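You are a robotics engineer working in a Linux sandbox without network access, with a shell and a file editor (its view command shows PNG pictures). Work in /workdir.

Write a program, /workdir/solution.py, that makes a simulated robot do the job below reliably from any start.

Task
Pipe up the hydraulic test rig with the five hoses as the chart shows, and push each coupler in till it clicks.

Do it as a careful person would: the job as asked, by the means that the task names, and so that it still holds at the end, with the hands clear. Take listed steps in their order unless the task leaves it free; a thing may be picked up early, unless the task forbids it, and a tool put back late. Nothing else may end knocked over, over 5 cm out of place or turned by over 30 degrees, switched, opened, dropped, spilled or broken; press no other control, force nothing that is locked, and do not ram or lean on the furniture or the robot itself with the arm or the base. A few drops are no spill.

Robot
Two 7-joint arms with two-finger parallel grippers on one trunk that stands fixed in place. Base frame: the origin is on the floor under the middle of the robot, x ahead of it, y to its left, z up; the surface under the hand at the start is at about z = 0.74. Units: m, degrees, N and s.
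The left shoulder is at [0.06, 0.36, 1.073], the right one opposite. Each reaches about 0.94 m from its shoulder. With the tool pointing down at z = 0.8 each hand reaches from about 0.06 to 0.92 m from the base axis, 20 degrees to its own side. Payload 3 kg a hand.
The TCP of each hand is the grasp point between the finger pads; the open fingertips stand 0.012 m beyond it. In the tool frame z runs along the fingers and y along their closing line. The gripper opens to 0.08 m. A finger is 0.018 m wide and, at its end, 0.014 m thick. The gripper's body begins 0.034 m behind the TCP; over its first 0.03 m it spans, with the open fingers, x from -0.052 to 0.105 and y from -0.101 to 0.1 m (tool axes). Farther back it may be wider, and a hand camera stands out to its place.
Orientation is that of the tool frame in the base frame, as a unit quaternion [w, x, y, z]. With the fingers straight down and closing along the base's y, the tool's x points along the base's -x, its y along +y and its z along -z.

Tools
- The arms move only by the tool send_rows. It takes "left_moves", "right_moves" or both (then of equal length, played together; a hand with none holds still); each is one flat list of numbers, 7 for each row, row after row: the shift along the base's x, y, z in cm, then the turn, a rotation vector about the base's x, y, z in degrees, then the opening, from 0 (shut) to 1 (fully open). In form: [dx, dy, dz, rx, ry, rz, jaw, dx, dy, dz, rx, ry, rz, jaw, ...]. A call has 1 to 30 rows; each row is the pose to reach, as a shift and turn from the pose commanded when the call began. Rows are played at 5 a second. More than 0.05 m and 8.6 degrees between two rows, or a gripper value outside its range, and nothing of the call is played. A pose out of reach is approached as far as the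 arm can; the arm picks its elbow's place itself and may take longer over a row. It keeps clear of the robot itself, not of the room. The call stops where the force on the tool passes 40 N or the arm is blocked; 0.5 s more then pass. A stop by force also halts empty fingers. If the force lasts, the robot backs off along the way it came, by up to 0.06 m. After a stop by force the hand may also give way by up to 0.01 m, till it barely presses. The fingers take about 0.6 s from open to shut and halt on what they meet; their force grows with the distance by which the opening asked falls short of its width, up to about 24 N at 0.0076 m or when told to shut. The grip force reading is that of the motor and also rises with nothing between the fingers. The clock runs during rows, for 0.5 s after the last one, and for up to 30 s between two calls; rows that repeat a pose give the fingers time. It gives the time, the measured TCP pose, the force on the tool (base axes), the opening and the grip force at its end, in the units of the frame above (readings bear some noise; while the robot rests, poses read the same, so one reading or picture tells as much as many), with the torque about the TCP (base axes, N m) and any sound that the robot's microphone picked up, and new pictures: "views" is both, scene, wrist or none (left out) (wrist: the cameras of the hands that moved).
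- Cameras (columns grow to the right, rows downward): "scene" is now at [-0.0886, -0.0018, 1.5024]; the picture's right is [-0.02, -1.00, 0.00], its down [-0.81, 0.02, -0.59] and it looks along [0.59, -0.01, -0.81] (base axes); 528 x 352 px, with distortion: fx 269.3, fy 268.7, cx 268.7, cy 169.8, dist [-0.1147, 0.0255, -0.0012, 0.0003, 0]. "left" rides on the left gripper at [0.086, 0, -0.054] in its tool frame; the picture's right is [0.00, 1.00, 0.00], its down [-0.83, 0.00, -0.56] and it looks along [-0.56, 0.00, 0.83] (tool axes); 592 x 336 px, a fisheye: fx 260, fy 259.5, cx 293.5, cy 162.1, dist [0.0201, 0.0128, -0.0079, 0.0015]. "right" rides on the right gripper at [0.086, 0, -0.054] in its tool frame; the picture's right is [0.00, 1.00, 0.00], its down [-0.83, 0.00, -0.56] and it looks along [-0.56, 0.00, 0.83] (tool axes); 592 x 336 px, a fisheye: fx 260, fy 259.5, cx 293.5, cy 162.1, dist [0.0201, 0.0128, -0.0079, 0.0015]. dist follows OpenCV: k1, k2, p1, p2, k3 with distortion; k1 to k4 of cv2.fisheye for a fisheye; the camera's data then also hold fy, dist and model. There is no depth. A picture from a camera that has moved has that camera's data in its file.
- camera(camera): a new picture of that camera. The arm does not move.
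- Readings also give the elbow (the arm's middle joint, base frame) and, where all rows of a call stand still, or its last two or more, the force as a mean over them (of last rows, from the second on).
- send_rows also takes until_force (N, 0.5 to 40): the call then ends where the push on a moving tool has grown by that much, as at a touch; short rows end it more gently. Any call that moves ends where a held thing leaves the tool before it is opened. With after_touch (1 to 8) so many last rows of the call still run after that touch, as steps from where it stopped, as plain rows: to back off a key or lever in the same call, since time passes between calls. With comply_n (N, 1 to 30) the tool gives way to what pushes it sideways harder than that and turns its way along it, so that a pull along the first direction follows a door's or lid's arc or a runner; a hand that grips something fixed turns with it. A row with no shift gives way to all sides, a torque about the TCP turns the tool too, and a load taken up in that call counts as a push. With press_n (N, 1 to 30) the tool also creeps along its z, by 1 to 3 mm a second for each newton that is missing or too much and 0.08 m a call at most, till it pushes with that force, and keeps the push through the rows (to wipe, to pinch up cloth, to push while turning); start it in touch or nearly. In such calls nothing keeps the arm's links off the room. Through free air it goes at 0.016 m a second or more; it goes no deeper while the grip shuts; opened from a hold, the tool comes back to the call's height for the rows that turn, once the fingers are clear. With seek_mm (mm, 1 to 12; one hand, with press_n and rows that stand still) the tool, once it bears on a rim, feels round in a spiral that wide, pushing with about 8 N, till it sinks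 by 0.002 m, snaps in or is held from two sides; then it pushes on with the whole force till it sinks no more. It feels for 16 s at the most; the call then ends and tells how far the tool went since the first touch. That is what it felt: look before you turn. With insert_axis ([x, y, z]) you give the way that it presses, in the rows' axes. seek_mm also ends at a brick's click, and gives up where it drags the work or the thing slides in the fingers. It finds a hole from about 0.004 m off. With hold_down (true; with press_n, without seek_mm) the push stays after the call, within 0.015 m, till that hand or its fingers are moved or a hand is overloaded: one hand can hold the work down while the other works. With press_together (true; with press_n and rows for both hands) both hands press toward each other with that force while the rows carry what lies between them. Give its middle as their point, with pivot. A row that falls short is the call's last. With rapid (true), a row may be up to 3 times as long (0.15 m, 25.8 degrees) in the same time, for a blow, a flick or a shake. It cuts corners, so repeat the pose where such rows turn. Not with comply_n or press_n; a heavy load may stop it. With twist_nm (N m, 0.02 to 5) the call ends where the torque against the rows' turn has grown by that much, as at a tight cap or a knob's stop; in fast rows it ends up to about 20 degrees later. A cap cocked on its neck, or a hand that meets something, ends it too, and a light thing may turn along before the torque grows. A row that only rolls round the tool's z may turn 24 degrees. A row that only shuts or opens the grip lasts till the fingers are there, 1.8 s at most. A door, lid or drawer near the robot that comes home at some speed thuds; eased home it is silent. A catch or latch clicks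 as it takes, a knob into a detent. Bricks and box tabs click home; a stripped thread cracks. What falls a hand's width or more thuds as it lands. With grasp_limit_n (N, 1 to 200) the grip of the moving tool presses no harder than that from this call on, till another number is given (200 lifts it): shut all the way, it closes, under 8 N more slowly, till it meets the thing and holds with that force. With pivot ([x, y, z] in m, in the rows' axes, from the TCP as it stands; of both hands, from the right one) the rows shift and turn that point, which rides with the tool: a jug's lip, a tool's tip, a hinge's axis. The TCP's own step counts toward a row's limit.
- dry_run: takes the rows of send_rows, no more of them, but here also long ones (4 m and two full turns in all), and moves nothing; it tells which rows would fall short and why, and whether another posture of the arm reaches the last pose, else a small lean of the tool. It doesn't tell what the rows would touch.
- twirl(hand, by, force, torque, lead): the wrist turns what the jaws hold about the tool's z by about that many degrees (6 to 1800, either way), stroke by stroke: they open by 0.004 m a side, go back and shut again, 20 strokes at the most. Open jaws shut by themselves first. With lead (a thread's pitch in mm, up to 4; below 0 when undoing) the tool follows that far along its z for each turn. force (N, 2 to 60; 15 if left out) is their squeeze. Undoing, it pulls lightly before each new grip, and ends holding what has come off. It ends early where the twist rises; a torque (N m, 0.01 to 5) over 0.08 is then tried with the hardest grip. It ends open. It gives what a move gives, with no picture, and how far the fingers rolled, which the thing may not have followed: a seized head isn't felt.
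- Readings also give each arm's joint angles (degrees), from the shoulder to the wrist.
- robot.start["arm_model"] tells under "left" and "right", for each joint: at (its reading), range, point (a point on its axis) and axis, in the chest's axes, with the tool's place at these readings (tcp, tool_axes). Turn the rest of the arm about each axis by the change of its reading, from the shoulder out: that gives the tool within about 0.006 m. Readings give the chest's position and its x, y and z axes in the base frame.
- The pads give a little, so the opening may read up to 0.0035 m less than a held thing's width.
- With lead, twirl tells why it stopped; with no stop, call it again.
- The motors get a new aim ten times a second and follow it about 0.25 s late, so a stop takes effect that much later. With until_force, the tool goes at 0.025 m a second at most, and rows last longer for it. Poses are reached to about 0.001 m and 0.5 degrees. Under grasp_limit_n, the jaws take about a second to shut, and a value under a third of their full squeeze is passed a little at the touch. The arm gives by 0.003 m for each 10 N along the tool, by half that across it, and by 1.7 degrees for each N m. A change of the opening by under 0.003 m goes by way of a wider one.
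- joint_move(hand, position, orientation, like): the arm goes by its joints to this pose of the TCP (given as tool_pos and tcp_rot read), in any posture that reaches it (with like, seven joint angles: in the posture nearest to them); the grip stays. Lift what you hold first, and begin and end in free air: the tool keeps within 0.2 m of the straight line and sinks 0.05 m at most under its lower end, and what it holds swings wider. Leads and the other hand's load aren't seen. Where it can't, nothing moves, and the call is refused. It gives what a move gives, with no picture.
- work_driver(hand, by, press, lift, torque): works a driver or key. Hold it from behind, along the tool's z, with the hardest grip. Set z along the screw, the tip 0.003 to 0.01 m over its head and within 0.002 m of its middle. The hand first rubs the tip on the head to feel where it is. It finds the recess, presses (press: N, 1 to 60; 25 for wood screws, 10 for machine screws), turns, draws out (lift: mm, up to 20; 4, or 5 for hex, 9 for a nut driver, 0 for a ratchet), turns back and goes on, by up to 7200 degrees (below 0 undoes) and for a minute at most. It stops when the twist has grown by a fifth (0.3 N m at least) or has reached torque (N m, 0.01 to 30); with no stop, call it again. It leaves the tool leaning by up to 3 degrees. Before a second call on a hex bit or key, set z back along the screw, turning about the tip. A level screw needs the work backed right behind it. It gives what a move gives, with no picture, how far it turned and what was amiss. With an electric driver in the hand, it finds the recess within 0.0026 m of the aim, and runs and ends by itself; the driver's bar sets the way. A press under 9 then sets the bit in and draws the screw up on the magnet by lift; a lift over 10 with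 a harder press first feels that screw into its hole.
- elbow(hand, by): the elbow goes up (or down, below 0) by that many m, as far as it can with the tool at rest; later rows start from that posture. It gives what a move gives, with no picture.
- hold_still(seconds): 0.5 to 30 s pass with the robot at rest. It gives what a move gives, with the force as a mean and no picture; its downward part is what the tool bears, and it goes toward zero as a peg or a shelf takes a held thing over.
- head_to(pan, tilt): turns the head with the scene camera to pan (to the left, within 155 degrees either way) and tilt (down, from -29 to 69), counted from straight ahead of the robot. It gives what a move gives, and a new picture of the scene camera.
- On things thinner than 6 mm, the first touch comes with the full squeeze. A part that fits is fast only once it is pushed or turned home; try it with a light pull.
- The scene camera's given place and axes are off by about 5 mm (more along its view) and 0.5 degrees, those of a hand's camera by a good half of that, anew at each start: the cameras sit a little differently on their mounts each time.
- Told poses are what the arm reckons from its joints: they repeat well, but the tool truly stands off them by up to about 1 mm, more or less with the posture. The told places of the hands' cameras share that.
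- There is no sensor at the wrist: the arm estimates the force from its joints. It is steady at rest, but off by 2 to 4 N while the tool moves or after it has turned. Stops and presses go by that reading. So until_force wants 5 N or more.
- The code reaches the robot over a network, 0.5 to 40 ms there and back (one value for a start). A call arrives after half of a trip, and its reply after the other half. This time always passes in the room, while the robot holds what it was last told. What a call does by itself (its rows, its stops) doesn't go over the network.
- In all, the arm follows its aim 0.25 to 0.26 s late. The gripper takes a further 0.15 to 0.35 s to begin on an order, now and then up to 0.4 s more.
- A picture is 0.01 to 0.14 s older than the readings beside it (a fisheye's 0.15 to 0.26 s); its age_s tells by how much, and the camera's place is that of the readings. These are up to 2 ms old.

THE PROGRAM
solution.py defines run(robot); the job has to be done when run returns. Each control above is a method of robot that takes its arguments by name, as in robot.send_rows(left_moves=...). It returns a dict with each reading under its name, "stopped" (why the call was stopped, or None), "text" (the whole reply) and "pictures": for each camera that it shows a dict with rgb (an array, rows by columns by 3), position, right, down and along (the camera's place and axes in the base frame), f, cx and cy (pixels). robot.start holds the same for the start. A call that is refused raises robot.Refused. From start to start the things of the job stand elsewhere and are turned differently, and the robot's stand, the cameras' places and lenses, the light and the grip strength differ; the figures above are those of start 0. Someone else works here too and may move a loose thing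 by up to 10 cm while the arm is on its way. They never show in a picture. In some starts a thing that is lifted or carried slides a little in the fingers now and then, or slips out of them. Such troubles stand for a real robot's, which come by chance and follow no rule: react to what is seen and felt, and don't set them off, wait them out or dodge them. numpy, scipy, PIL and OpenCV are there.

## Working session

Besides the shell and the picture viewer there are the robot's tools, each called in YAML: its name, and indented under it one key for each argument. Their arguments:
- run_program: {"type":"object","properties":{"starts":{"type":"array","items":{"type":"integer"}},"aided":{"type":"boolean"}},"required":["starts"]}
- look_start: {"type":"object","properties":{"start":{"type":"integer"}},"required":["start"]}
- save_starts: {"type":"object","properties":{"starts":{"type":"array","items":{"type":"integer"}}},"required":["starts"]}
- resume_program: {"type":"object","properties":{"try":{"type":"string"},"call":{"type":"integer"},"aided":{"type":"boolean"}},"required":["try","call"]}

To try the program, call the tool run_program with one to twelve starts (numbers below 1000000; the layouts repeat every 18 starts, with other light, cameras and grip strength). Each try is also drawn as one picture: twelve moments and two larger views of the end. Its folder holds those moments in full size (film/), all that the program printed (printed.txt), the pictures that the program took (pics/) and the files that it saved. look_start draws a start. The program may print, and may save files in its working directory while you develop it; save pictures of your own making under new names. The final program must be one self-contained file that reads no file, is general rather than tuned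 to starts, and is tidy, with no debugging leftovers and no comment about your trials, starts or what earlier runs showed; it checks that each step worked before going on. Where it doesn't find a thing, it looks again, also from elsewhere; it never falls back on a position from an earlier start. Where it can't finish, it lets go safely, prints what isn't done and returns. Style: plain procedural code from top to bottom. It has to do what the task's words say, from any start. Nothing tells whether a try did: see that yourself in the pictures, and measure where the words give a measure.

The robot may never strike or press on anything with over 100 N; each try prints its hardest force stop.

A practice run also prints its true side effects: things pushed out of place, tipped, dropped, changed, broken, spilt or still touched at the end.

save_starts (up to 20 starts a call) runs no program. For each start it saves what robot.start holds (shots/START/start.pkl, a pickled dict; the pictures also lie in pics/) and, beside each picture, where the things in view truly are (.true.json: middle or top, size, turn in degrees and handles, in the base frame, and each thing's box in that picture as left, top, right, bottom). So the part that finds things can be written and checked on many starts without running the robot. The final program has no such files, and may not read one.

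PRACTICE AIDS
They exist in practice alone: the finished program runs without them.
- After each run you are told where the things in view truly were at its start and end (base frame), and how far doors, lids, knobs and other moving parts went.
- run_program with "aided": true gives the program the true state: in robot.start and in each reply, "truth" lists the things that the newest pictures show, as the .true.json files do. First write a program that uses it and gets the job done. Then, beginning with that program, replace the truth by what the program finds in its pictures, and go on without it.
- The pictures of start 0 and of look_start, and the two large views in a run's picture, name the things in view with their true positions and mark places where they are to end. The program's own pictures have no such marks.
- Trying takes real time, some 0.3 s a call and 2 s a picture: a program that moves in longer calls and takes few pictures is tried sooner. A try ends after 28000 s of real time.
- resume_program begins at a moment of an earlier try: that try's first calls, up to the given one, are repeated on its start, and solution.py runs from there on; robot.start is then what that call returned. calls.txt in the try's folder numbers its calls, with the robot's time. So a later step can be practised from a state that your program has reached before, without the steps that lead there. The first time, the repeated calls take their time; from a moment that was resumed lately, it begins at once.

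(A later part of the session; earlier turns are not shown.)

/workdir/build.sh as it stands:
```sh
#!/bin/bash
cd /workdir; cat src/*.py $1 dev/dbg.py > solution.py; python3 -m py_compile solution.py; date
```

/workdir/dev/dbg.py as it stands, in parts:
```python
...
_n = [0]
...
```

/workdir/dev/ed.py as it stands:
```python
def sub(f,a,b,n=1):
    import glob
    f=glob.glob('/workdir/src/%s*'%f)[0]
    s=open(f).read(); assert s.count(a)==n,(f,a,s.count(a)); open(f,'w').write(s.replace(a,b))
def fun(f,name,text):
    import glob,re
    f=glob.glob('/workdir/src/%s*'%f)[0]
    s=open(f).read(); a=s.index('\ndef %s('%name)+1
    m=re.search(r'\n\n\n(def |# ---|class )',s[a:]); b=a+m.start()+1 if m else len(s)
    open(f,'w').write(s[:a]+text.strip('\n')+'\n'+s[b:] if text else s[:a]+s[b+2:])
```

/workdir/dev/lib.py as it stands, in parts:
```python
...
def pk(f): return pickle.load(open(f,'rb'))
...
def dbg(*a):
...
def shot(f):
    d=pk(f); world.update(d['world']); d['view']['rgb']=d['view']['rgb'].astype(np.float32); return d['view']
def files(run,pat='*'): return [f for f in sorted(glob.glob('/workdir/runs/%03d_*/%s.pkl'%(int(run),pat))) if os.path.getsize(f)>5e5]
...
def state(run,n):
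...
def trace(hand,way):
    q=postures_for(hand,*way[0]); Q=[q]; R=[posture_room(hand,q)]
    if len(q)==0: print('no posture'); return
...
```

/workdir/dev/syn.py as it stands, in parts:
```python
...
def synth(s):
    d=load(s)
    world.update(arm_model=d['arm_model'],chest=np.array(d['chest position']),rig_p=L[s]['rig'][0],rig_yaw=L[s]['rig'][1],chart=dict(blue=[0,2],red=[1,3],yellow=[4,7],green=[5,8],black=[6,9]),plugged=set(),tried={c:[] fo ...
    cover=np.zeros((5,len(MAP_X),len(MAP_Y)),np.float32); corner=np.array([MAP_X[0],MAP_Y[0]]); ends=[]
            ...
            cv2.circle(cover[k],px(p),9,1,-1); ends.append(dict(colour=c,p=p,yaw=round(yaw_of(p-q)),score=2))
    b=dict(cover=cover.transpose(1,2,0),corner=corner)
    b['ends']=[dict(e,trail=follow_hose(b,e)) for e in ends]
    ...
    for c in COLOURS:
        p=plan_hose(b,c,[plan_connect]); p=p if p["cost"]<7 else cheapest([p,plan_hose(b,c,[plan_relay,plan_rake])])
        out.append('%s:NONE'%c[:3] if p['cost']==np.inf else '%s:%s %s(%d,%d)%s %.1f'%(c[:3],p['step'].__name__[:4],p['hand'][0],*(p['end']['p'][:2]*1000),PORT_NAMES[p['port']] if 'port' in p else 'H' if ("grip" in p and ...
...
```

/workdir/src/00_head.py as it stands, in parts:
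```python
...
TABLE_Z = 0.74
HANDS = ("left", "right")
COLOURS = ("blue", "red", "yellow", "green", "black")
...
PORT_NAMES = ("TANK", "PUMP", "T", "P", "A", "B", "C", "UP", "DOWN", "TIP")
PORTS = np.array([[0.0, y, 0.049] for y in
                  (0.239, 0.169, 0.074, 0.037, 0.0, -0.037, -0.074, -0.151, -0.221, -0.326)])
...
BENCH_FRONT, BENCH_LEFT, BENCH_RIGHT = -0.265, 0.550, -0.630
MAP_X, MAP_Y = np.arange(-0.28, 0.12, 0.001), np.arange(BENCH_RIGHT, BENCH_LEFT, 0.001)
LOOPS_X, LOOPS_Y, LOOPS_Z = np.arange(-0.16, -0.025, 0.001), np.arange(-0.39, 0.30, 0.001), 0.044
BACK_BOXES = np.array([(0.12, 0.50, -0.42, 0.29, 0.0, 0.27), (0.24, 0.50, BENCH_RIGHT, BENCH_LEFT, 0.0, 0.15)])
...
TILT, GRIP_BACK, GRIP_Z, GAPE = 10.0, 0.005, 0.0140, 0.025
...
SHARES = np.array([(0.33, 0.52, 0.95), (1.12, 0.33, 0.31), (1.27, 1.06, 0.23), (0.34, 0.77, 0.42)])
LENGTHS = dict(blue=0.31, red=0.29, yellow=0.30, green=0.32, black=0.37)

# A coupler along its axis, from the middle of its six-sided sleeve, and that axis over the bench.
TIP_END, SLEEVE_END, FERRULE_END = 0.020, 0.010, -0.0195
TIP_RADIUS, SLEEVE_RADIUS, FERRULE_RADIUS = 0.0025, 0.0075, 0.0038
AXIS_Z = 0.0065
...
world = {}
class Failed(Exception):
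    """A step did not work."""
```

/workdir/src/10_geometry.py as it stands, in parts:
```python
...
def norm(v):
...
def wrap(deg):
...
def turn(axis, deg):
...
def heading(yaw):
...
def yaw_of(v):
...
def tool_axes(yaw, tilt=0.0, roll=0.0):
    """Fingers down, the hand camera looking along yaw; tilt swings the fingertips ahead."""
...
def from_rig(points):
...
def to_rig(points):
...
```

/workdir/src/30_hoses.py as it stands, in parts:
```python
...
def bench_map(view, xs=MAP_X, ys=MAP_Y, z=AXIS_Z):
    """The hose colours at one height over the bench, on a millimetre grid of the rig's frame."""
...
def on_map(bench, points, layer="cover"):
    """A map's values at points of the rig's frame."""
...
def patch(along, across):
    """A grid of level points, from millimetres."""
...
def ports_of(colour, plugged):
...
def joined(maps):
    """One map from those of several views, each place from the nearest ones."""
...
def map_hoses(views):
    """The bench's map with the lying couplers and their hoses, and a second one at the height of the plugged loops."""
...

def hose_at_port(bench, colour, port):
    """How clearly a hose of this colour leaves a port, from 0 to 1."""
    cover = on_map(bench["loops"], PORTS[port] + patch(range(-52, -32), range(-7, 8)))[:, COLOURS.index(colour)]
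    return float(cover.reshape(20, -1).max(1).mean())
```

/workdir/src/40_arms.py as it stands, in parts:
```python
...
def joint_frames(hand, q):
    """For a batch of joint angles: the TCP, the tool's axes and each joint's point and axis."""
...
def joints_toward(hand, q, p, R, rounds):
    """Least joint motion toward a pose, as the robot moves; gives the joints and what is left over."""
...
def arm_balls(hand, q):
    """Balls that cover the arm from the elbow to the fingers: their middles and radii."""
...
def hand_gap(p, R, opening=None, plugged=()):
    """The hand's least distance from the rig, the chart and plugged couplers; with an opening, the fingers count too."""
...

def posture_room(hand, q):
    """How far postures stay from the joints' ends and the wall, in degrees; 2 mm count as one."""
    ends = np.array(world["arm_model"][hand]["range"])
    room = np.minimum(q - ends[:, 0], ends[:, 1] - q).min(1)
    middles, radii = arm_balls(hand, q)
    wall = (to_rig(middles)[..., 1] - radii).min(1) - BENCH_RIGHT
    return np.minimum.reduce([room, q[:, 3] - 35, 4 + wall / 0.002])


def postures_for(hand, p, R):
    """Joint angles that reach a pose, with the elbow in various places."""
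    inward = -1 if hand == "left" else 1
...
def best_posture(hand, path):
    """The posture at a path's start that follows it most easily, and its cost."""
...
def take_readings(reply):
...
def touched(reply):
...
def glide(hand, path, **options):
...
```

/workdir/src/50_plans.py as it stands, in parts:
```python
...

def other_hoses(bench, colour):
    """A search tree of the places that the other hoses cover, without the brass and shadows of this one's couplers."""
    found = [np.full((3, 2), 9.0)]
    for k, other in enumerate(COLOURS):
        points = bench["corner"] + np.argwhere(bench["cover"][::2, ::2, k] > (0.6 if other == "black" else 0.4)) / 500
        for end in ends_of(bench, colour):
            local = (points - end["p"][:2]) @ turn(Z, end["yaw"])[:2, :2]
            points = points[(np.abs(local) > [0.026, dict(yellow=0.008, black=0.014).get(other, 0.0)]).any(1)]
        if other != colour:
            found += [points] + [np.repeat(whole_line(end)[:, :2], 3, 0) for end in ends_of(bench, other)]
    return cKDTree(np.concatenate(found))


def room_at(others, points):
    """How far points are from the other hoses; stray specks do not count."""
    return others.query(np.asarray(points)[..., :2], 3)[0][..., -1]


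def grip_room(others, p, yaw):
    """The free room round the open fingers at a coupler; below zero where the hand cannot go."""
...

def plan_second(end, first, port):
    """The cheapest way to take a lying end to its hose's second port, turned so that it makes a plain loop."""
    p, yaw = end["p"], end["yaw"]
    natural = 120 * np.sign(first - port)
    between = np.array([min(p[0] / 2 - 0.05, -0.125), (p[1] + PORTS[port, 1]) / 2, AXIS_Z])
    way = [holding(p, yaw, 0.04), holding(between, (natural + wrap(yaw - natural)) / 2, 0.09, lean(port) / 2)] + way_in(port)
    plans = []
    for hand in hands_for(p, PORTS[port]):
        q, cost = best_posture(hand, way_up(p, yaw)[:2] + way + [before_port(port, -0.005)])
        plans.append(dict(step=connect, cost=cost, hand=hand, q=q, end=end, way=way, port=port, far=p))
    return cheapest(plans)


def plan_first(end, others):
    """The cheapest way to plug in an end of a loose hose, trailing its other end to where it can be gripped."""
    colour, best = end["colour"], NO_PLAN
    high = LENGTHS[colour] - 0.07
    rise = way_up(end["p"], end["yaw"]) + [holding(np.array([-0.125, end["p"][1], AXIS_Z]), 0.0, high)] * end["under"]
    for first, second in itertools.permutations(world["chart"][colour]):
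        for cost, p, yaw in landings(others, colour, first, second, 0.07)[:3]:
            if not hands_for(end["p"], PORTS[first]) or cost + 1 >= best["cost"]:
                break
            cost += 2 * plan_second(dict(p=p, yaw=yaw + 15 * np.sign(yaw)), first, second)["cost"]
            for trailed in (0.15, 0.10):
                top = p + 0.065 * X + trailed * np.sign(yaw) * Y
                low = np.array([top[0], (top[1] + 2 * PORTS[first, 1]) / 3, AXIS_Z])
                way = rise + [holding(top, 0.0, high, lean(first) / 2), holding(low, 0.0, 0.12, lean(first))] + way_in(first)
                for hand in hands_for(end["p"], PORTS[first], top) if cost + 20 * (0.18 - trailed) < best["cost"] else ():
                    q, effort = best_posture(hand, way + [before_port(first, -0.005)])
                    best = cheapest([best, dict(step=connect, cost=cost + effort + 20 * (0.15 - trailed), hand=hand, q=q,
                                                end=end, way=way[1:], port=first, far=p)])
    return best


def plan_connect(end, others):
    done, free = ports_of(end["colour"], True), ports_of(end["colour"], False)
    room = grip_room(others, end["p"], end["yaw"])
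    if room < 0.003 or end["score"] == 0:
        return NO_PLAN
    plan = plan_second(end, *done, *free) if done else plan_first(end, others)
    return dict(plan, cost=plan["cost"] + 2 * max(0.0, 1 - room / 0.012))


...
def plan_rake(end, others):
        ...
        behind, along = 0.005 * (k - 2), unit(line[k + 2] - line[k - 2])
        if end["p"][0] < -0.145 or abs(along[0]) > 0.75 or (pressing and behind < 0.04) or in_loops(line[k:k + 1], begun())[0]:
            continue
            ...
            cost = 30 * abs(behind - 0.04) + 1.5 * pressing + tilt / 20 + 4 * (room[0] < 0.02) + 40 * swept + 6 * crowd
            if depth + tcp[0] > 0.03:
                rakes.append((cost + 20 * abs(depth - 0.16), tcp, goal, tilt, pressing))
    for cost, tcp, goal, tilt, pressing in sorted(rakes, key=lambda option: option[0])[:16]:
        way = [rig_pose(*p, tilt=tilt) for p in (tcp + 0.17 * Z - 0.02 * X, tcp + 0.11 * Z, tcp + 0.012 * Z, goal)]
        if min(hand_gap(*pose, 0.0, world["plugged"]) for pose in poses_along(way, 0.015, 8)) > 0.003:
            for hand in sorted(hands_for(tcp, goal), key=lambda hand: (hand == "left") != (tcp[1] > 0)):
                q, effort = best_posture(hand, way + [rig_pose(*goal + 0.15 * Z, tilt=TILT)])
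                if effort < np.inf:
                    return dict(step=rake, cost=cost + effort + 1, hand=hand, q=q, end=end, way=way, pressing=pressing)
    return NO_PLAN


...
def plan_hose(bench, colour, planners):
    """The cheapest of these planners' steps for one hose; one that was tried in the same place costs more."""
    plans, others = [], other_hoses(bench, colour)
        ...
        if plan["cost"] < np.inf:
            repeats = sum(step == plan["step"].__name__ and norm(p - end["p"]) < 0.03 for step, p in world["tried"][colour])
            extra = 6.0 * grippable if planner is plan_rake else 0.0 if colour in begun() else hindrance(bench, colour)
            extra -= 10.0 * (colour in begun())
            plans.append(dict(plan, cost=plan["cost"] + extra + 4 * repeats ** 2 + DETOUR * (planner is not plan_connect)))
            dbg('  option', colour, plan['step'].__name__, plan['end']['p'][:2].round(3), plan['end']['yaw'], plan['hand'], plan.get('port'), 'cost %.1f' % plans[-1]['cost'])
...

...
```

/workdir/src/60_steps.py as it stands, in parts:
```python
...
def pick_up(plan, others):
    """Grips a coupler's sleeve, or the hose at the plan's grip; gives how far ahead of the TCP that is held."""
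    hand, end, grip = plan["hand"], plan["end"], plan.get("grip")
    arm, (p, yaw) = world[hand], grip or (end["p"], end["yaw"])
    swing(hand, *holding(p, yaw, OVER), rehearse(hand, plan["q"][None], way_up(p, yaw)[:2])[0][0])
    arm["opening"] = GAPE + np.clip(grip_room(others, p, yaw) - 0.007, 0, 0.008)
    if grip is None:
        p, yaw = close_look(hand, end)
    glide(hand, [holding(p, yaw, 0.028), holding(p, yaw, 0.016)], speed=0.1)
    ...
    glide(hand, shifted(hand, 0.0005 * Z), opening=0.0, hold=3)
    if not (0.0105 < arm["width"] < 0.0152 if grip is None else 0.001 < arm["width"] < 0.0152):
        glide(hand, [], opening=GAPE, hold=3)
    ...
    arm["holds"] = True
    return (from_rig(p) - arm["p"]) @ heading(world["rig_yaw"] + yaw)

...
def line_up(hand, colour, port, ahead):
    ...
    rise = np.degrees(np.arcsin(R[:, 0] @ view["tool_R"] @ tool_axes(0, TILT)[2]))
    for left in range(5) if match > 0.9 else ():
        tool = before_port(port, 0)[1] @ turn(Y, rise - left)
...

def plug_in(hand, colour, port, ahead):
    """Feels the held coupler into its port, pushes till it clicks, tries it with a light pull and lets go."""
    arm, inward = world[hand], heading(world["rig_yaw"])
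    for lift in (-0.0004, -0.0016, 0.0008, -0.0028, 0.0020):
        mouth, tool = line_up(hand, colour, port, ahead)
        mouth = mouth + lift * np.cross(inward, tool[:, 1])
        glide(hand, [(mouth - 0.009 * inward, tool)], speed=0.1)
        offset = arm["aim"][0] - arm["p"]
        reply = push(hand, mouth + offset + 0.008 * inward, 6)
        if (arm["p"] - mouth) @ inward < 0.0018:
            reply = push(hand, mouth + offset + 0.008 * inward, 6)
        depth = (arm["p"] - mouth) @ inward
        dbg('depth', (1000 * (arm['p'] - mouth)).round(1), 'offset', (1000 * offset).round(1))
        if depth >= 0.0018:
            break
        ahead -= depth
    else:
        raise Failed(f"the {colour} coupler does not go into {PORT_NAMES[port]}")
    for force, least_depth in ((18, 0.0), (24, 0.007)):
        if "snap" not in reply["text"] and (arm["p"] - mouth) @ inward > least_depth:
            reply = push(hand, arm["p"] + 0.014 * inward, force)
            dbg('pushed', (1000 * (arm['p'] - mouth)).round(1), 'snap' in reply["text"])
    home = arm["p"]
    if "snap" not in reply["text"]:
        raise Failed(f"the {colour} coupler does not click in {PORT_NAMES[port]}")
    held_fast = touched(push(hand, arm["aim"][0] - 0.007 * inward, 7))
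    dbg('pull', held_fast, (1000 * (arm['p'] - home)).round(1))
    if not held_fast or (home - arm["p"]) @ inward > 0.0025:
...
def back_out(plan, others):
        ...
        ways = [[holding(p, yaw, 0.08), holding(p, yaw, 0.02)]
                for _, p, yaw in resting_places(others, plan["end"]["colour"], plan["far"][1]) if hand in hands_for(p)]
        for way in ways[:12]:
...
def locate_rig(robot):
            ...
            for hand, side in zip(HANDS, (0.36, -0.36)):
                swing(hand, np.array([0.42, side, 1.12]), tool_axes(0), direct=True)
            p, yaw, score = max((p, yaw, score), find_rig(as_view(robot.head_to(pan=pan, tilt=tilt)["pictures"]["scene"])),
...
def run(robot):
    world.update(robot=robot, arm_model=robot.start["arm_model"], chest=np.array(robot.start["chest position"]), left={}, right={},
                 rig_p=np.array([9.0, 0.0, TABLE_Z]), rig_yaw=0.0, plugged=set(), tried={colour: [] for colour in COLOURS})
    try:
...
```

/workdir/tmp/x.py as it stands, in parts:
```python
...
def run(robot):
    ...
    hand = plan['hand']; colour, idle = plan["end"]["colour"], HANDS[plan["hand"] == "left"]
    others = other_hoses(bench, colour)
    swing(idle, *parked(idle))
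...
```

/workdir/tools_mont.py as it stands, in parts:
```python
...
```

```bash
cd /workdir && cat > tmp/e.py <<'E'
exec(open('/workdir/dev/ed.py').read())
sub('00','np.arange(-0.16, -0.025, 0.001)','np.arange(-0.16, -0.023, 0.001)')
fun('30','hose_at_port','''
def hose_at_port(bench, colour, port):
    """How clearly a brass ferrule and a hose of this colour leave a port, from 0 to 1."""
    cover = on_map(bench["loops"], PORTS[port] + patch(range(-44, -24), range(-8, 9)))[:, [COLOURS.index(colour), 2]]
    return float(np.minimum(2 * cover.reshape(20, -1).max(1), 1).mean())
''')
fun('40','posture_room','''
def posture_room(hand, q):
    """How far postures stay from the joints' ends, the wall and the arm's own foot, in degrees; 2 mm count as one."""
    model = world["arm_model"][hand]
    ends = np.array(model["range"])
    room = np.minimum(q - ends[:, 0], ends[:, 1] - q).min(1)
    middles, radii = arm_balls(hand, q)
    wall = (to_rig(middles)[..., 1] - radii).min(1) - BENCH_RIGHT
    foot = (norm((middles - world["chest"] - model["point"][0])[:, 6:, :2]) - radii[6:]).min(1) - 0.095
    return np.minimum.reduce([room, q[:, 3] - 35, 4 + wall / 0.002, 4 + foot / 0.002])
''')
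fun('40','swing','''
def by_joints(hand, p, R, q):
    """Goes by the joints to a pose, in the posture q; false if the robot finds no way there."""
    arm, (x, y, z, w) = world[hand], Rot.from_matrix(R).as_quat().tolist()
    try:
        reply = take_readings(world["robot"].joint_move(hand=hand, position=p.tolist(), orientation=[w, x, y, z], like=q.tolist()))
    except world["robot"].Refused:
        dbg('NOTE refused', hand, to_rig(p).round(3), q.round())
        return False
    arm["aim"] = (arm["p"], arm["R"])
    if reply["stopped"] or norm(arm["p"] - p) > 0.01:
        raise Failed(f"the {hand} arm was stopped: {reply['stopped']}")
    arm["aim"] = (p, R)
    return True


def swing(hand, p, R, q=None):
    """Goes through free air to a pose, in the posture q; from higher up if the direct way is not clear."""
    arm = world[hand]
    if q is None:
        q, _ = best_posture(hand, [(p, R), (p, R)])
    if q is None:
        raise Failed(f"the {hand} arm does not reach {p.round(2)}")
    if np.abs(q - arm["q"]).max() < 8 and norm(arm["p"] - p) < 0.003 and np.abs(arm["R"] - R).max() < 0.02:
        return
    passed = zip(*joint_frames(hand, np.linspace(arm["q"], q, 16)[1:-1])[:2])
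    if all(hand_gap(*pose, 0.04) > 0.025 and pose[0][2] > TABLE_Z + 0.09 for pose in passed) and by_joints(hand, p, R, q):
        return
    ends = np.array(world["arm_model"][hand]["range"])
    high = np.clip(joints_toward(hand, q[None], p + 0.13 * Z, R, 6)[0], ends[:, 0] + 10, ends[:, 1] - 10)
    if not by_joints(hand, *[part[0] for part in joint_frames(hand, high)[:2]], high[0]):
        raise Failed(f"the {hand} arm has no way to {p.round(2)}")
    if not by_joints(hand, p, R, q):
        glide(hand, [(p, R)])
''')
sub('60',', tool_axes(0), direct=True)',', tool_axes(0))')

fun('50','other_hoses','''
def other_hoses(bench, colour):
    """Search trees of the places that all other hoses, and the plugged ones, cover.

    The brass and the shadows of this hose's own couplers are left out.
    """
    found = {}
    for k, other in enumerate(COLOURS):
        level = bench if ports_of(other, False) else bench["loops"]
        points = level["corner"] + np.argwhere(level["cover"][::2, ::2, k] > (0.6 if other == "black" else 0.4)) / 500
        for end in ends_of(bench, colour):
            local = (points - end["p"][:2]) @ turn(Z, end["yaw"])[:2, :2]
            points = points[(np.abs(local) > [0.026, dict(yellow=0.008, black=0.014).get(other, 0.0)]).any(1)]
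        if level is not bench:
            points = points[in_loops(points, [other])]
        found[other] = np.concatenate([points] + [np.repeat(whole_line(end)[:, :2], 3, 0) for end in ends_of(bench, other)])
    return {name: cKDTree(np.concatenate([np.full((3, 2), 9.0)] + [found[other] for other in colours if other != colour]))
            for name, colours in (("all", COLOURS), ("plugged", begun()))}
''')
fun('50','room_at','''
def room_at(others, points, which="all"):
    """How far points are from the other hoses; stray specks do not count."""
    return others[which].query(np.asarray(points)[..., :2], 3)[0][..., -1]


def retry_cost(hand, p, yaw):
    """What it costs to set the fingers down where they have been before."""
    count = sum(hand == before and norm((p - place)[:2]) < 0.015 and abs(wrap(yaw - turned)) < 20
                for before, place, turned in world["tried"])
    return (0.0, 3.0, 12.0, np.inf)[min(count, 3)]
''')
fun('50','resting_places','''
def resting_places(others, colour, tail):
    """Where to lay down a coupler whose hose runs to the point tail: (cost, place, yaw), best first."""
    if ports_of(colour, True):
        return landings(others, colour, *ports_of(colour, True), *ports_of(colour, False), 0.03)
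    found, home = [], PORTS[world["chart"][colour], 1].mean()
    taut, weight = (1.15, 80) if tail[0] < BENCH_FRONT + 0.01 else (0.8, 15)
    for depth, side in itertools.product((0.16, 0.185, 0.21), np.arange(-0.46, 0.39, 0.04)):
        p, yaw = np.array([-depth, side, AXIS_Z]), 70.0 if side > tail[1] else -70.0
        found.append((8 * crowding(others, p, yaw) + 10 * (depth - 0.16) + 6 * abs(side - home)
                      + weight * max(0.0, taut * LENGTHS[colour] - abs(side - tail[1])), p, yaw))
    return sorted(found, key=lambda place: place[0])
''')
fun('50','way_in','')
fun('50','plan_second','''
def plan_second(end, first, port):
    """The cheapest way to take a lying end to its hose's second port, turned so that it makes a plain loop."""
    p, yaw = end["p"], end["yaw"]
    natural = 120 * np.sign(first - port)
    between = np.array([min(p[0] / 2 - 0.05, -0.125), (p[1] + PORTS[port, 1]) / 2, AXIS_Z])
    way = [holding(p, yaw, 0.04), holding(between, (natural + wrap(yaw - natural)) / 2, 0.09, lean(port) / 2),
           before_port(port, 0.095, 0.05), before_port(port, 0.05)]
    plans = []
    for hand in hands_for(p, PORTS[port]):
        q, cost = best_posture(hand, way_up(p, yaw)[:2] + way + [before_port(port, -0.005)])
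        plans.append(dict(step=connect, cost=cost + retry_cost(hand, p, yaw), hand=hand, q=q, way=way, port=port, tail=p))
    return cheapest(plans)
''')
fun('50','plan_first','''
def plan_first(end, others):
    """The cheapest way to plug in an end of a loose hose, trailing its other end to where it can be gripped.

    The hand lifts the hose till its tail hangs, carries it past that place, lets it settle and draws it back.
    """
    colour, best = end["colour"], NO_PLAN
    high = LENGTHS[colour] - 0.07
    rise = way_up(end["p"], end["yaw"]) + [holding(np.array([HANG - 0.17, end["p"][1], AXIS_Z]), 0.0, high)] * end["under"]
    for first, second in itertools.permutations(world["chart"][colour]):
        for cost, p, yaw in landings(others, colour, first, second, 0.05)[:3]:
            if not hands_for(end["p"], PORTS[first]) or cost + 1 >= best["cost"]:
                break
            cost += 2 * plan_second(dict(p=p, yaw=yaw + 15 * np.sign(yaw)), first, second)["cost"]
            for past, doubt in ((0.11, 0.0), (0.07, 1.0)):
                top = p + HANG * X + past * np.sign(yaw) * Y
                low = np.array([p[0] + 0.07, (top[1] + 2 * PORTS[first, 1]) / 3, AXIS_Z])
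                way = rise + [holding(top, 0.0, above) for above in np.linspace(high, high - 0.04, 8)]
                way += [holding(low, 0.0, 0.12, lean(first)), before_port(first, 0.07, 0.05), before_port(first, 0.05)]
                for hand in hands_for(end["p"], PORTS[first], top) if cost + doubt + 0.6 < best["cost"] else ():
                    q, effort = best_posture(hand, way + [before_port(first, -0.005)])
                    best = cheapest([best, dict(step=connect, hand=hand, q=q, way=way[1:], port=first, tail=p,
                                                cost=cost + doubt + effort + retry_cost(hand, end["p"], end["yaw"]))])
    return best
''')
sub('00','''LENGTHS = dict(blue=0.31, red=0.29, yellow=0.30, green=0.32, black=0.37)
''','''LENGTHS = dict(blue=0.31, red=0.29, yellow=0.30, green=0.32, black=0.37)
# How far behind a coupler that is held level its stiff hose hangs down.
HANG = 0.11
''')
sub('50','''    return dict(plan, cost=plan["cost"] + 2 * max(0.0, 1 - room / 0.012))''','''    return dict(plan, cost=plan["cost"] + 2 * max(0.0, 1 - room / 0.012), grip=(end["p"], end["yaw"]))''')
fun('50','plan_relay','''
def way_over(colour, p, yaw, spot, spot_yaw):
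    """From a grip to just over another spot; a hose that is plugged in at one end is kept slack."""
    way = way_up(p, yaw) + [holding(spot, spot_yaw, 0.08)]
    for port in ports_of(colour, True):
        between = np.minimum(0.45 * (p + spot) + 0.1 * PORTS[port], [-0.125, 9, AXIS_Z])
        way = way[:2] + [holding(p, yaw, 0.05), holding(between, yaw + wrap(spot_yaw - yaw) / 2, 0.09), holding(spot, spot_yaw, 0.06)]
    return way + [holding(spot, spot_yaw, 0.015)]


def plan_relay(end, others):
    """Grips an end that cannot be plugged from where it lies, or the hose behind it, and lays it elsewhere."""
    colour, line, held = end["colour"], whole_line(end), ports_of(end["colour"], True)
    overhang = LENGTHS[colour] - norm(end["p"] - PORTS[held[0]]) if held and end["p"][0] < BENCH_FRONT else 0.0
    grips = []
    for k in [2] * (end["score"] > 0) + list(range(9, min(len(line) - 2, 26 if held else 40), 2)):
        for askew in (0, 180) if k == 2 else (0, 180, -30, 30, 150, -150):
            yaw = wrap(yaw_of(line[k - 2] - line[k + 2]) + askew)
            room = grip_room(others, line[k], yaw) if abs(yaw) < 145 else 0.0
            for hand in hands_for(line[k]) if room > 0.003 else ():
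                cost = 0.15 * k + abs(yaw) / 200 + (askew % 180 > 0) + 0.01 / room + retry_cost(hand, line[k], yaw)
                grips.append((cost, hand, k, yaw, askew))
    places, usable, best = resting_places(others, colour, line[-1]), {}, NO_PLAN
    for grip_cost, hand, k, yaw, askew in sorted(grips)[:36]:
        if grip_cost + places[0][0] + 3 >= best["cost"] or best_posture(hand, way_up(line[k], yaw))[1] == np.inf:
            continue
        for cost, goal, goal_yaw in [place for place in places if hand in hands_for(place[1])][:3]:
            behind = 0.005 * (k - 2) + max(overhang, 0.0)
            spot = goal - (behind if held else min(behind, 0.1)) * heading(goal_yaw)
            way = way_over(colour, line[k], yaw, spot, goal_yaw + askew)
            if tuple(goal) not in usable:
                usable[tuple(goal)] = plan_connect(dict(end, p=goal, yaw=goal_yaw, score=1, under=False), others)["cost"]
            cost += grip_cost + usable[tuple(goal)] / 2
            if cost + 1 < best["cost"] and hand in hands_for(spot) and hand_gap(*way[-1], GAPE, world["plugged"]) > 0.006:
                q, effort = best_posture(hand, way)
                best = cheapest([best, dict(step=relay, cost=cost + effort, hand=hand, q=q, way=way[2 if held else 1:],
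                                            grip=(line[k], yaw), tail=line[-1])])
    return best
''')
sub('50',''' or (pressing and behind < 0.04) or in_loops(line[k:k + 1], begun())[0]:''',''' or (pressing and behind < 0.04):''')
sub('50','''            if depth + tcp[0] > 0.03:
                rakes.append((cost + 20 * abs(depth - 0.16), tcp, goal, tilt, pressing))
    for cost, tcp, goal, tilt, pressing in sorted(rakes, key=lambda option: option[0])[:16]:''','''            if depth + tcp[0] > 0.03 and room_at(others, np.linspace(tcp, goal, 30), "plugged").min() > 0.014:
                for hand in hands_for(tcp, goal):
                    extra = 20 * abs(depth - 0.16) + retry_cost(hand, tcp, 0.0) + 0.3 * ((hand == "left") != (tcp[1] > 0))
                    rakes.append((cost + extra, hand, tcp, goal, tilt, pressing))
    for cost, hand, tcp, goal, tilt, pressing in sorted(rakes, key=lambda option: option[0])[:24]:''')
sub('50','''            for hand in sorted(hands_for(tcp, goal), key=lambda hand: (hand == "left") != (tcp[1] > 0)):
                q, effort = best_posture(hand, way + [rig_pose(*goal + 0.15 * Z, tilt=TILT)])
                if effort < np.inf:
                    return dict(step=rake, cost=cost + effort + 1, hand=hand, q=q, end=end, way=way, pressing=pressing)
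''','''            q, effort = best_posture(hand, way + [rig_pose(*goal + 0.15 * Z, tilt=TILT)])
            if effort < np.inf:
                return dict(step=rake, cost=cost + effort + 1, hand=hand, q=q, way=way, grip=(tcp, 0.0), pressing=pressing)
''')
sub('50','''    """The cheapest of these planners' steps for one hose; one that was tried in the same place costs more."""''','''    """The cheapest of these planners' steps for one hose."""''')
sub('50','''            repeats = sum(step == plan["step"].__name__ and norm(p - end["p"]) < 0.03 for step, p in world["tried"][colour])
''','')
sub('50','''dict(plan, cost=plan["cost"] + extra + 4 * repeats ** 2 + DETOUR''','''dict(plan, end=end, cost=plan["cost"] + extra + DETOUR''')

sub('60','''    hand, end, grip = plan["hand"], plan["end"], plan.get("grip")
    arm, (p, yaw) = world[hand], grip or (end["p"], end["yaw"])
''','''    hand, end, (p, yaw), exact = plan["hand"], plan["end"], plan["grip"], "port" in plan
    arm = world[hand]
''')
sub('60','''    if grip is None:
        p, yaw = close_look''','''    if exact:
        p, yaw = close_look''')
sub('60','''(0.0105 < arm["width"] < 0.0152 if grip is None else 0.001 < arm["width"] < 0.0152):''','''(0.0105 if exact else 0.001) < arm["width"] < 0.0152:''')
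sub('60','for left in range(5) if match','for left in range(8) if match')
fun('60','plug_in','''
def plug_in(hand, colour, port, ahead):
    """Feels the held coupler into its port, pushes till it clicks, tries it with a light pull and lets go."""
    arm, inward = world[hand], heading(world["rig_yaw"])
    for _ in range(3):
        mouth, tool = line_up(hand, colour, port, ahead)
        glide(hand, [(mouth - 0.012 * inward, tool), (mouth - 0.005 * inward, tool)], speed=0.1)
        reply = move(hand, [], hold=20, press_n=18, seek_mm=4, insert_axis=inward.tolist())
        dbg('depth', (1000 * (arm['p'] - mouth)).round(1), 'snap' in reply["text"], (reply['stopped'] or '')[30:60])
        if "snap" not in reply["text"] and (arm["p"] - mouth) @ inward > 0.003:
            reply = push(hand, arm["p"] + 0.012 * inward, 22)
            dbg('pushed', (1000 * (arm['p'] - mouth)).round(1), 'snap' in reply["text"])
        if "snap" in reply["text"]:
            break
    else:
        raise Failed(f"the {colour} coupler does not click in {PORT_NAMES[port]}")
    home = arm["aim"]
    held_fast = touched(push(hand, home[0] - 0.007 * inward, 7))
    dbg('pull', held_fast, (1000 * (arm['p'] - home[0])).round(1))
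    if not held_fast or (home[0] - arm["p"]) @ inward > 0.003:
        raise Failed(f"the {colour} coupler does not hold in {PORT_NAMES[port]}")
    world["plugged"].add(port)
    move(hand, [home], hold=1)
    glide(hand, [], opening=0.022, hold=3)
    glide(hand, shifted(hand, -0.004 * inward - 0.03 * tool[:, 2]), speed=0.06)
    glide(hand, shifted(hand, -0.04 * inward + 0.11 * Z))
''')
sub('60','''plan["far"][1])''','''plan["tail"])''')
sub('60','''    return (from_rig(p) - arm["p"]) @ heading(world["rig_yaw"] + yaw)''','''    return (from_rig(p) - arm["p"]) @ heading(world["rig_yaw"] + yaw) + 0.0008''')
fun('60','lookout','''
def lookout(hand, vantage=0):
    """The poses from which a hand's camera overlooks its half of the bench."""
    x, side, z, tilt = ((-0.08, 0.26, 0.26, -22), (-0.12, 0.17, 0.23, -15), (-0.02, 0.33, 0.32, -25))[vantage]
    return rig_pose(x, side if hand == "left" else -side, z, tilt=tilt)
''')
fun('60','survey','''
def survey(vantage=0):
    """Maps the hoses with both hands' cameras, and checks that the plugged ones are still in their ports."""
    for hand in sorted(HANDS, key=lambda hand: abs(to_rig(world[hand]["p"])[1])):
        swing(hand, *lookout(hand, vantage))
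        if world[hand]["opening"] > 0:
            glide(hand, [], opening=0.0, hold=2)
    views = [look(hand, 'over') for hand in HANDS]
    bench = map_hoses(views)
    pulled_out = {port for colour in COLOURS for port in ports_of(colour, True) if hose_at_port(bench, colour, port) < 0.5}
    if pulled_out and vantage == 0:
        dbg('NOTE pulled out', pulled_out)
        world["plugged"] -= pulled_out
        bench = map_hoses(views)
    dbg('ENDS', *['%s(%.0f,%.0f,%.0f)%.1f' % (e['colour'][:3], *1000 * e['p'][:2], e['yaw'], e['score']) for e in bench['ends']])
    return bench
''')
fun('60','pipe_up','''
def carry_out(plan, others):
    idle = HANDS[plan["hand"] == "left"]
    world["tried"].append((plan["hand"], *plan["grip"]))
    dbg('PLAN', _n[0] - 1, plan['step'].__name__, plan['hand'], plan['end']['colour'], plan['end']['p'][:2].round(3), PORT_NAMES[plan['port']] if 'port' in plan else 'at %d,%d,%d%s' % (*1000 * plan['grip'][0][:2], plan['grip'][1], ' press' * plan.get('pressing', 0)), 'far', plan.get('tail', X)[:2].round(3), 'cost %.1f' % plan['cost'])
    try:
        swing(idle, *parked(idle))
        plan["step"](plan, others)
    except Failed as failure:
        dbg('FAILED', failure)
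        back_out(plan, others)
    if plan.get("port") in world["plugged"]:
        world["tried"].pop()


def pipe_up():
    """Looks, plans and acts till all ports are plugged; where there is no plan, looks again from elsewhere."""
    vantage = 0
    for _ in range(45):
        bench = survey(vantage)
        plan = plan_next(bench)
        vantage = vantage + 1 if plan["cost"] == np.inf else 0
        if len(world["plugged"]) == len(PORTS) or vantage == 3:
            return
        if vantage == 0:
            carry_out(plan, other_hoses(bench, plan["end"]["colour"]))
    survey()
''')
sub('60','tried={colour: [] for colour in COLOURS}','tried=[]')
E
python3 tmp/e.py
sed -i "s/tried={c:\[\] for c in COLOURS}/tried=[]/; s/b=dict(cover=cover.transpose(1,2,0),corner=corner)/b=dict(cover=cover.transpose(1,2,0),corner=corner)/" dev/syn.py
sed -i "s/d=pk(f); world.update(d\['world'\]);/d=pk(f); world.update(d['world']); world['tried']=world['tried'] if isinstance(world.get('tried'),list) else [];/" dev/lib.py
cat > dev/pl.py <<'E'
import sys; sys.path.insert(0,'/workdir'); exec(open('/workdir/dev/lib.py').read())
for a in sys.argv[1:]:
    r,s,n=a.split('/'); b=state('%03d_start%s'%(int(r),s),int(n)); t=time.time()
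    world['plugged']-={p for c in COLOURS for p in ports_of(c,True) if hose_at_port(b,c,p)<.5}
    p=plan_next(b)
    print(a,'NONE' if p['cost']==np.inf else (p['step'].__name__,p['hand'],p['end']['colour'],p['grip'][0].round(3),round(p['grip'][1]),p.get('port'),p.get('pressing'),to_rig(p['way'][-1][0]).round(3),round(p['cost'],1)),'%.0fs'%(time.time()-t))
E
python3 dev/pl.py 13/0/7 13/0/15 13/0/32 13/0/56 13/1/27 13/1/29 13/1/47 13/5/67 13/4/11 13/4/23 | sed 's/array//g; s/np.float64//'
```

```text
Traceback (most recent call last):
  File "/workdir/dev/pl.py", line 5, in <module>
    p=plan_next(b)
  File "/workdir/src/50_plans.py", line 286, in plan_next
    best = cheapest([best] + [plan_hose(bench, colour, planners) for colour in colours])
                              ~~~~~~~~~^^^^^^^^^^^^^^^^^^^^^^^^^
  File "/workdir/src/50_plans.py", line 277, in plan_hose
    dbg('  option', colour, plan['step'].__name__, plan['end']['p'][:2].round(3), plan['end']['yaw'], plan['hand'], plan.get('port'), 'cost %.1f' % plans[-1]['cost'])
                                                   ~~~~^^^^^^^
KeyError: 'end'
```

```bash
cd /workdir && sed -i "s/plan\['end'\]\['p'\]\[:2\].round(3), plan\['end'\]\['yaw'\]/end['p'][:2].round(3), end['yaw']/" src/50_plans.py; python3 dev/pl.py 13/0/7 13/0/15 13/0/32 13/0/56 13/1/27 13/1/29 13/1/47 13/5/67 13/4/11 13/4/23 | sed 's/array//g; s/np.float64//'
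cat > tmp/t.py <<'E'
import sys; sys.path.insert(0,'/workdir'); exec(open('/workdir/dev/lib.py').read())
fs=sum([files(r,'*over') for r in (12,13)],[]); A=[];B=[]; ims=[]
for a,b in zip(fs,fs[1:]):
    if a[:-12]!=b[:-12] or pk(a)['hand']!='left' or ('3_start5' in a and int(a[-12:-9])>70): continue
    vs=[shot(a),shot(b)]; bench=dict(loops=joined([bench_map(v,LOOPS_X,LOOPS_Y,LOOPS_Z) for v in vs]))
    for c in COLOURS:
        for p in world['chart'][c]: (A if p in world['plugged'] else B).append((round(hose_at_port(bench,c,p),2),a[15:-9],PORT_NAMES[p]))
print(len(A),sorted(A)[6:11]); print(len(B),sorted(B)[-4:])
E
python3 tmp/t.py
```

```text
13/0/7 ('connect', 'right', 'black', ([-0.178, -0.098,  0.006]), 81, 9, None, ([-0.065, -0.33 ,  0.055]), (4.4)) 2s
13/0/15 ('relay', 'left', 'blue', ([-0.217,  0.232,  0.006]), 1, None, None, ([-0.163,  0.127,  0.029]), (1.1)) 1s
13/0/32 ('relay', 'left', 'blue', ([-0.217,  0.241,  0.006]), 1, None, None, ([-0.163,  0.127,  0.029]), (1.2)) 1s
13/0/56 ('connect', 'right', 'black', ([-0.182, -0.107,  0.006]), 51, 9, None, ([-0.065, -0.33 ,  0.055]), (2.7)) 1s
13/1/27 ('relay', 'right', 'black', ([-0.226, -0.325,  0.006]), -5, None, None, ([-0.146, -0.189,  0.029]), (-0.5)) 1s
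13/1/29 ('relay', 'left', 'red', ([0.065, 0.387, 0.006]), -111, None, None, ([-0.158,  0.385,  0.029]), (7.9)) 9s
13/1/47 ('rake', 'right', 'green', ([-0.079, -0.002,  0.014]), 0, None, False, ([-0.17 , -0.052,  0.014]), (1.4)) 1s
13/5/67 ('relay', 'right', 'black', ([-0.227, -0.299,  0.006]), -14, None, None, ([-0.146, -0.187,  0.029]), (-0.5)) 1s
13/4/11 ('relay', 'left', 'green', ([-0.154, -0.054,  0.006]), -53, None, None, ([-0.185, -0.094,  0.029]), (-0.1)) 0s
13/4/23 ('relay', 'left', 'red', ([-0.149,  0.098,  0.006]), 31, None, None, ([-0.154,  0.11 ,  0.029]), (3.2)) 2s
666 [(0.0, '13_start1/047', 'TIP'), (0.86, '13_start1/015', 'T'), (0.88, '12_start1/031', 'TANK'), (0.88, '12_start1/049', 'T'), (0.89, '12_start1/038', 'T')]
1044 [(0.61, '13_start4/023', 'TIP'), (0.62, '12_start4/007', 'TIP'), (0.62, '13_start4/017', 'TIP'), (0.62, '13_start4/037', 'TIP')]
```

```bash
cd /workdir && sed -i 's/hose_at_port(bench, colour, port) < 0.5}/hose_at_port(bench, colour, port) < 0.6}/' src/60_steps.py && ./build.sh
```

```text
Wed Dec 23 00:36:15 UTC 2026
```

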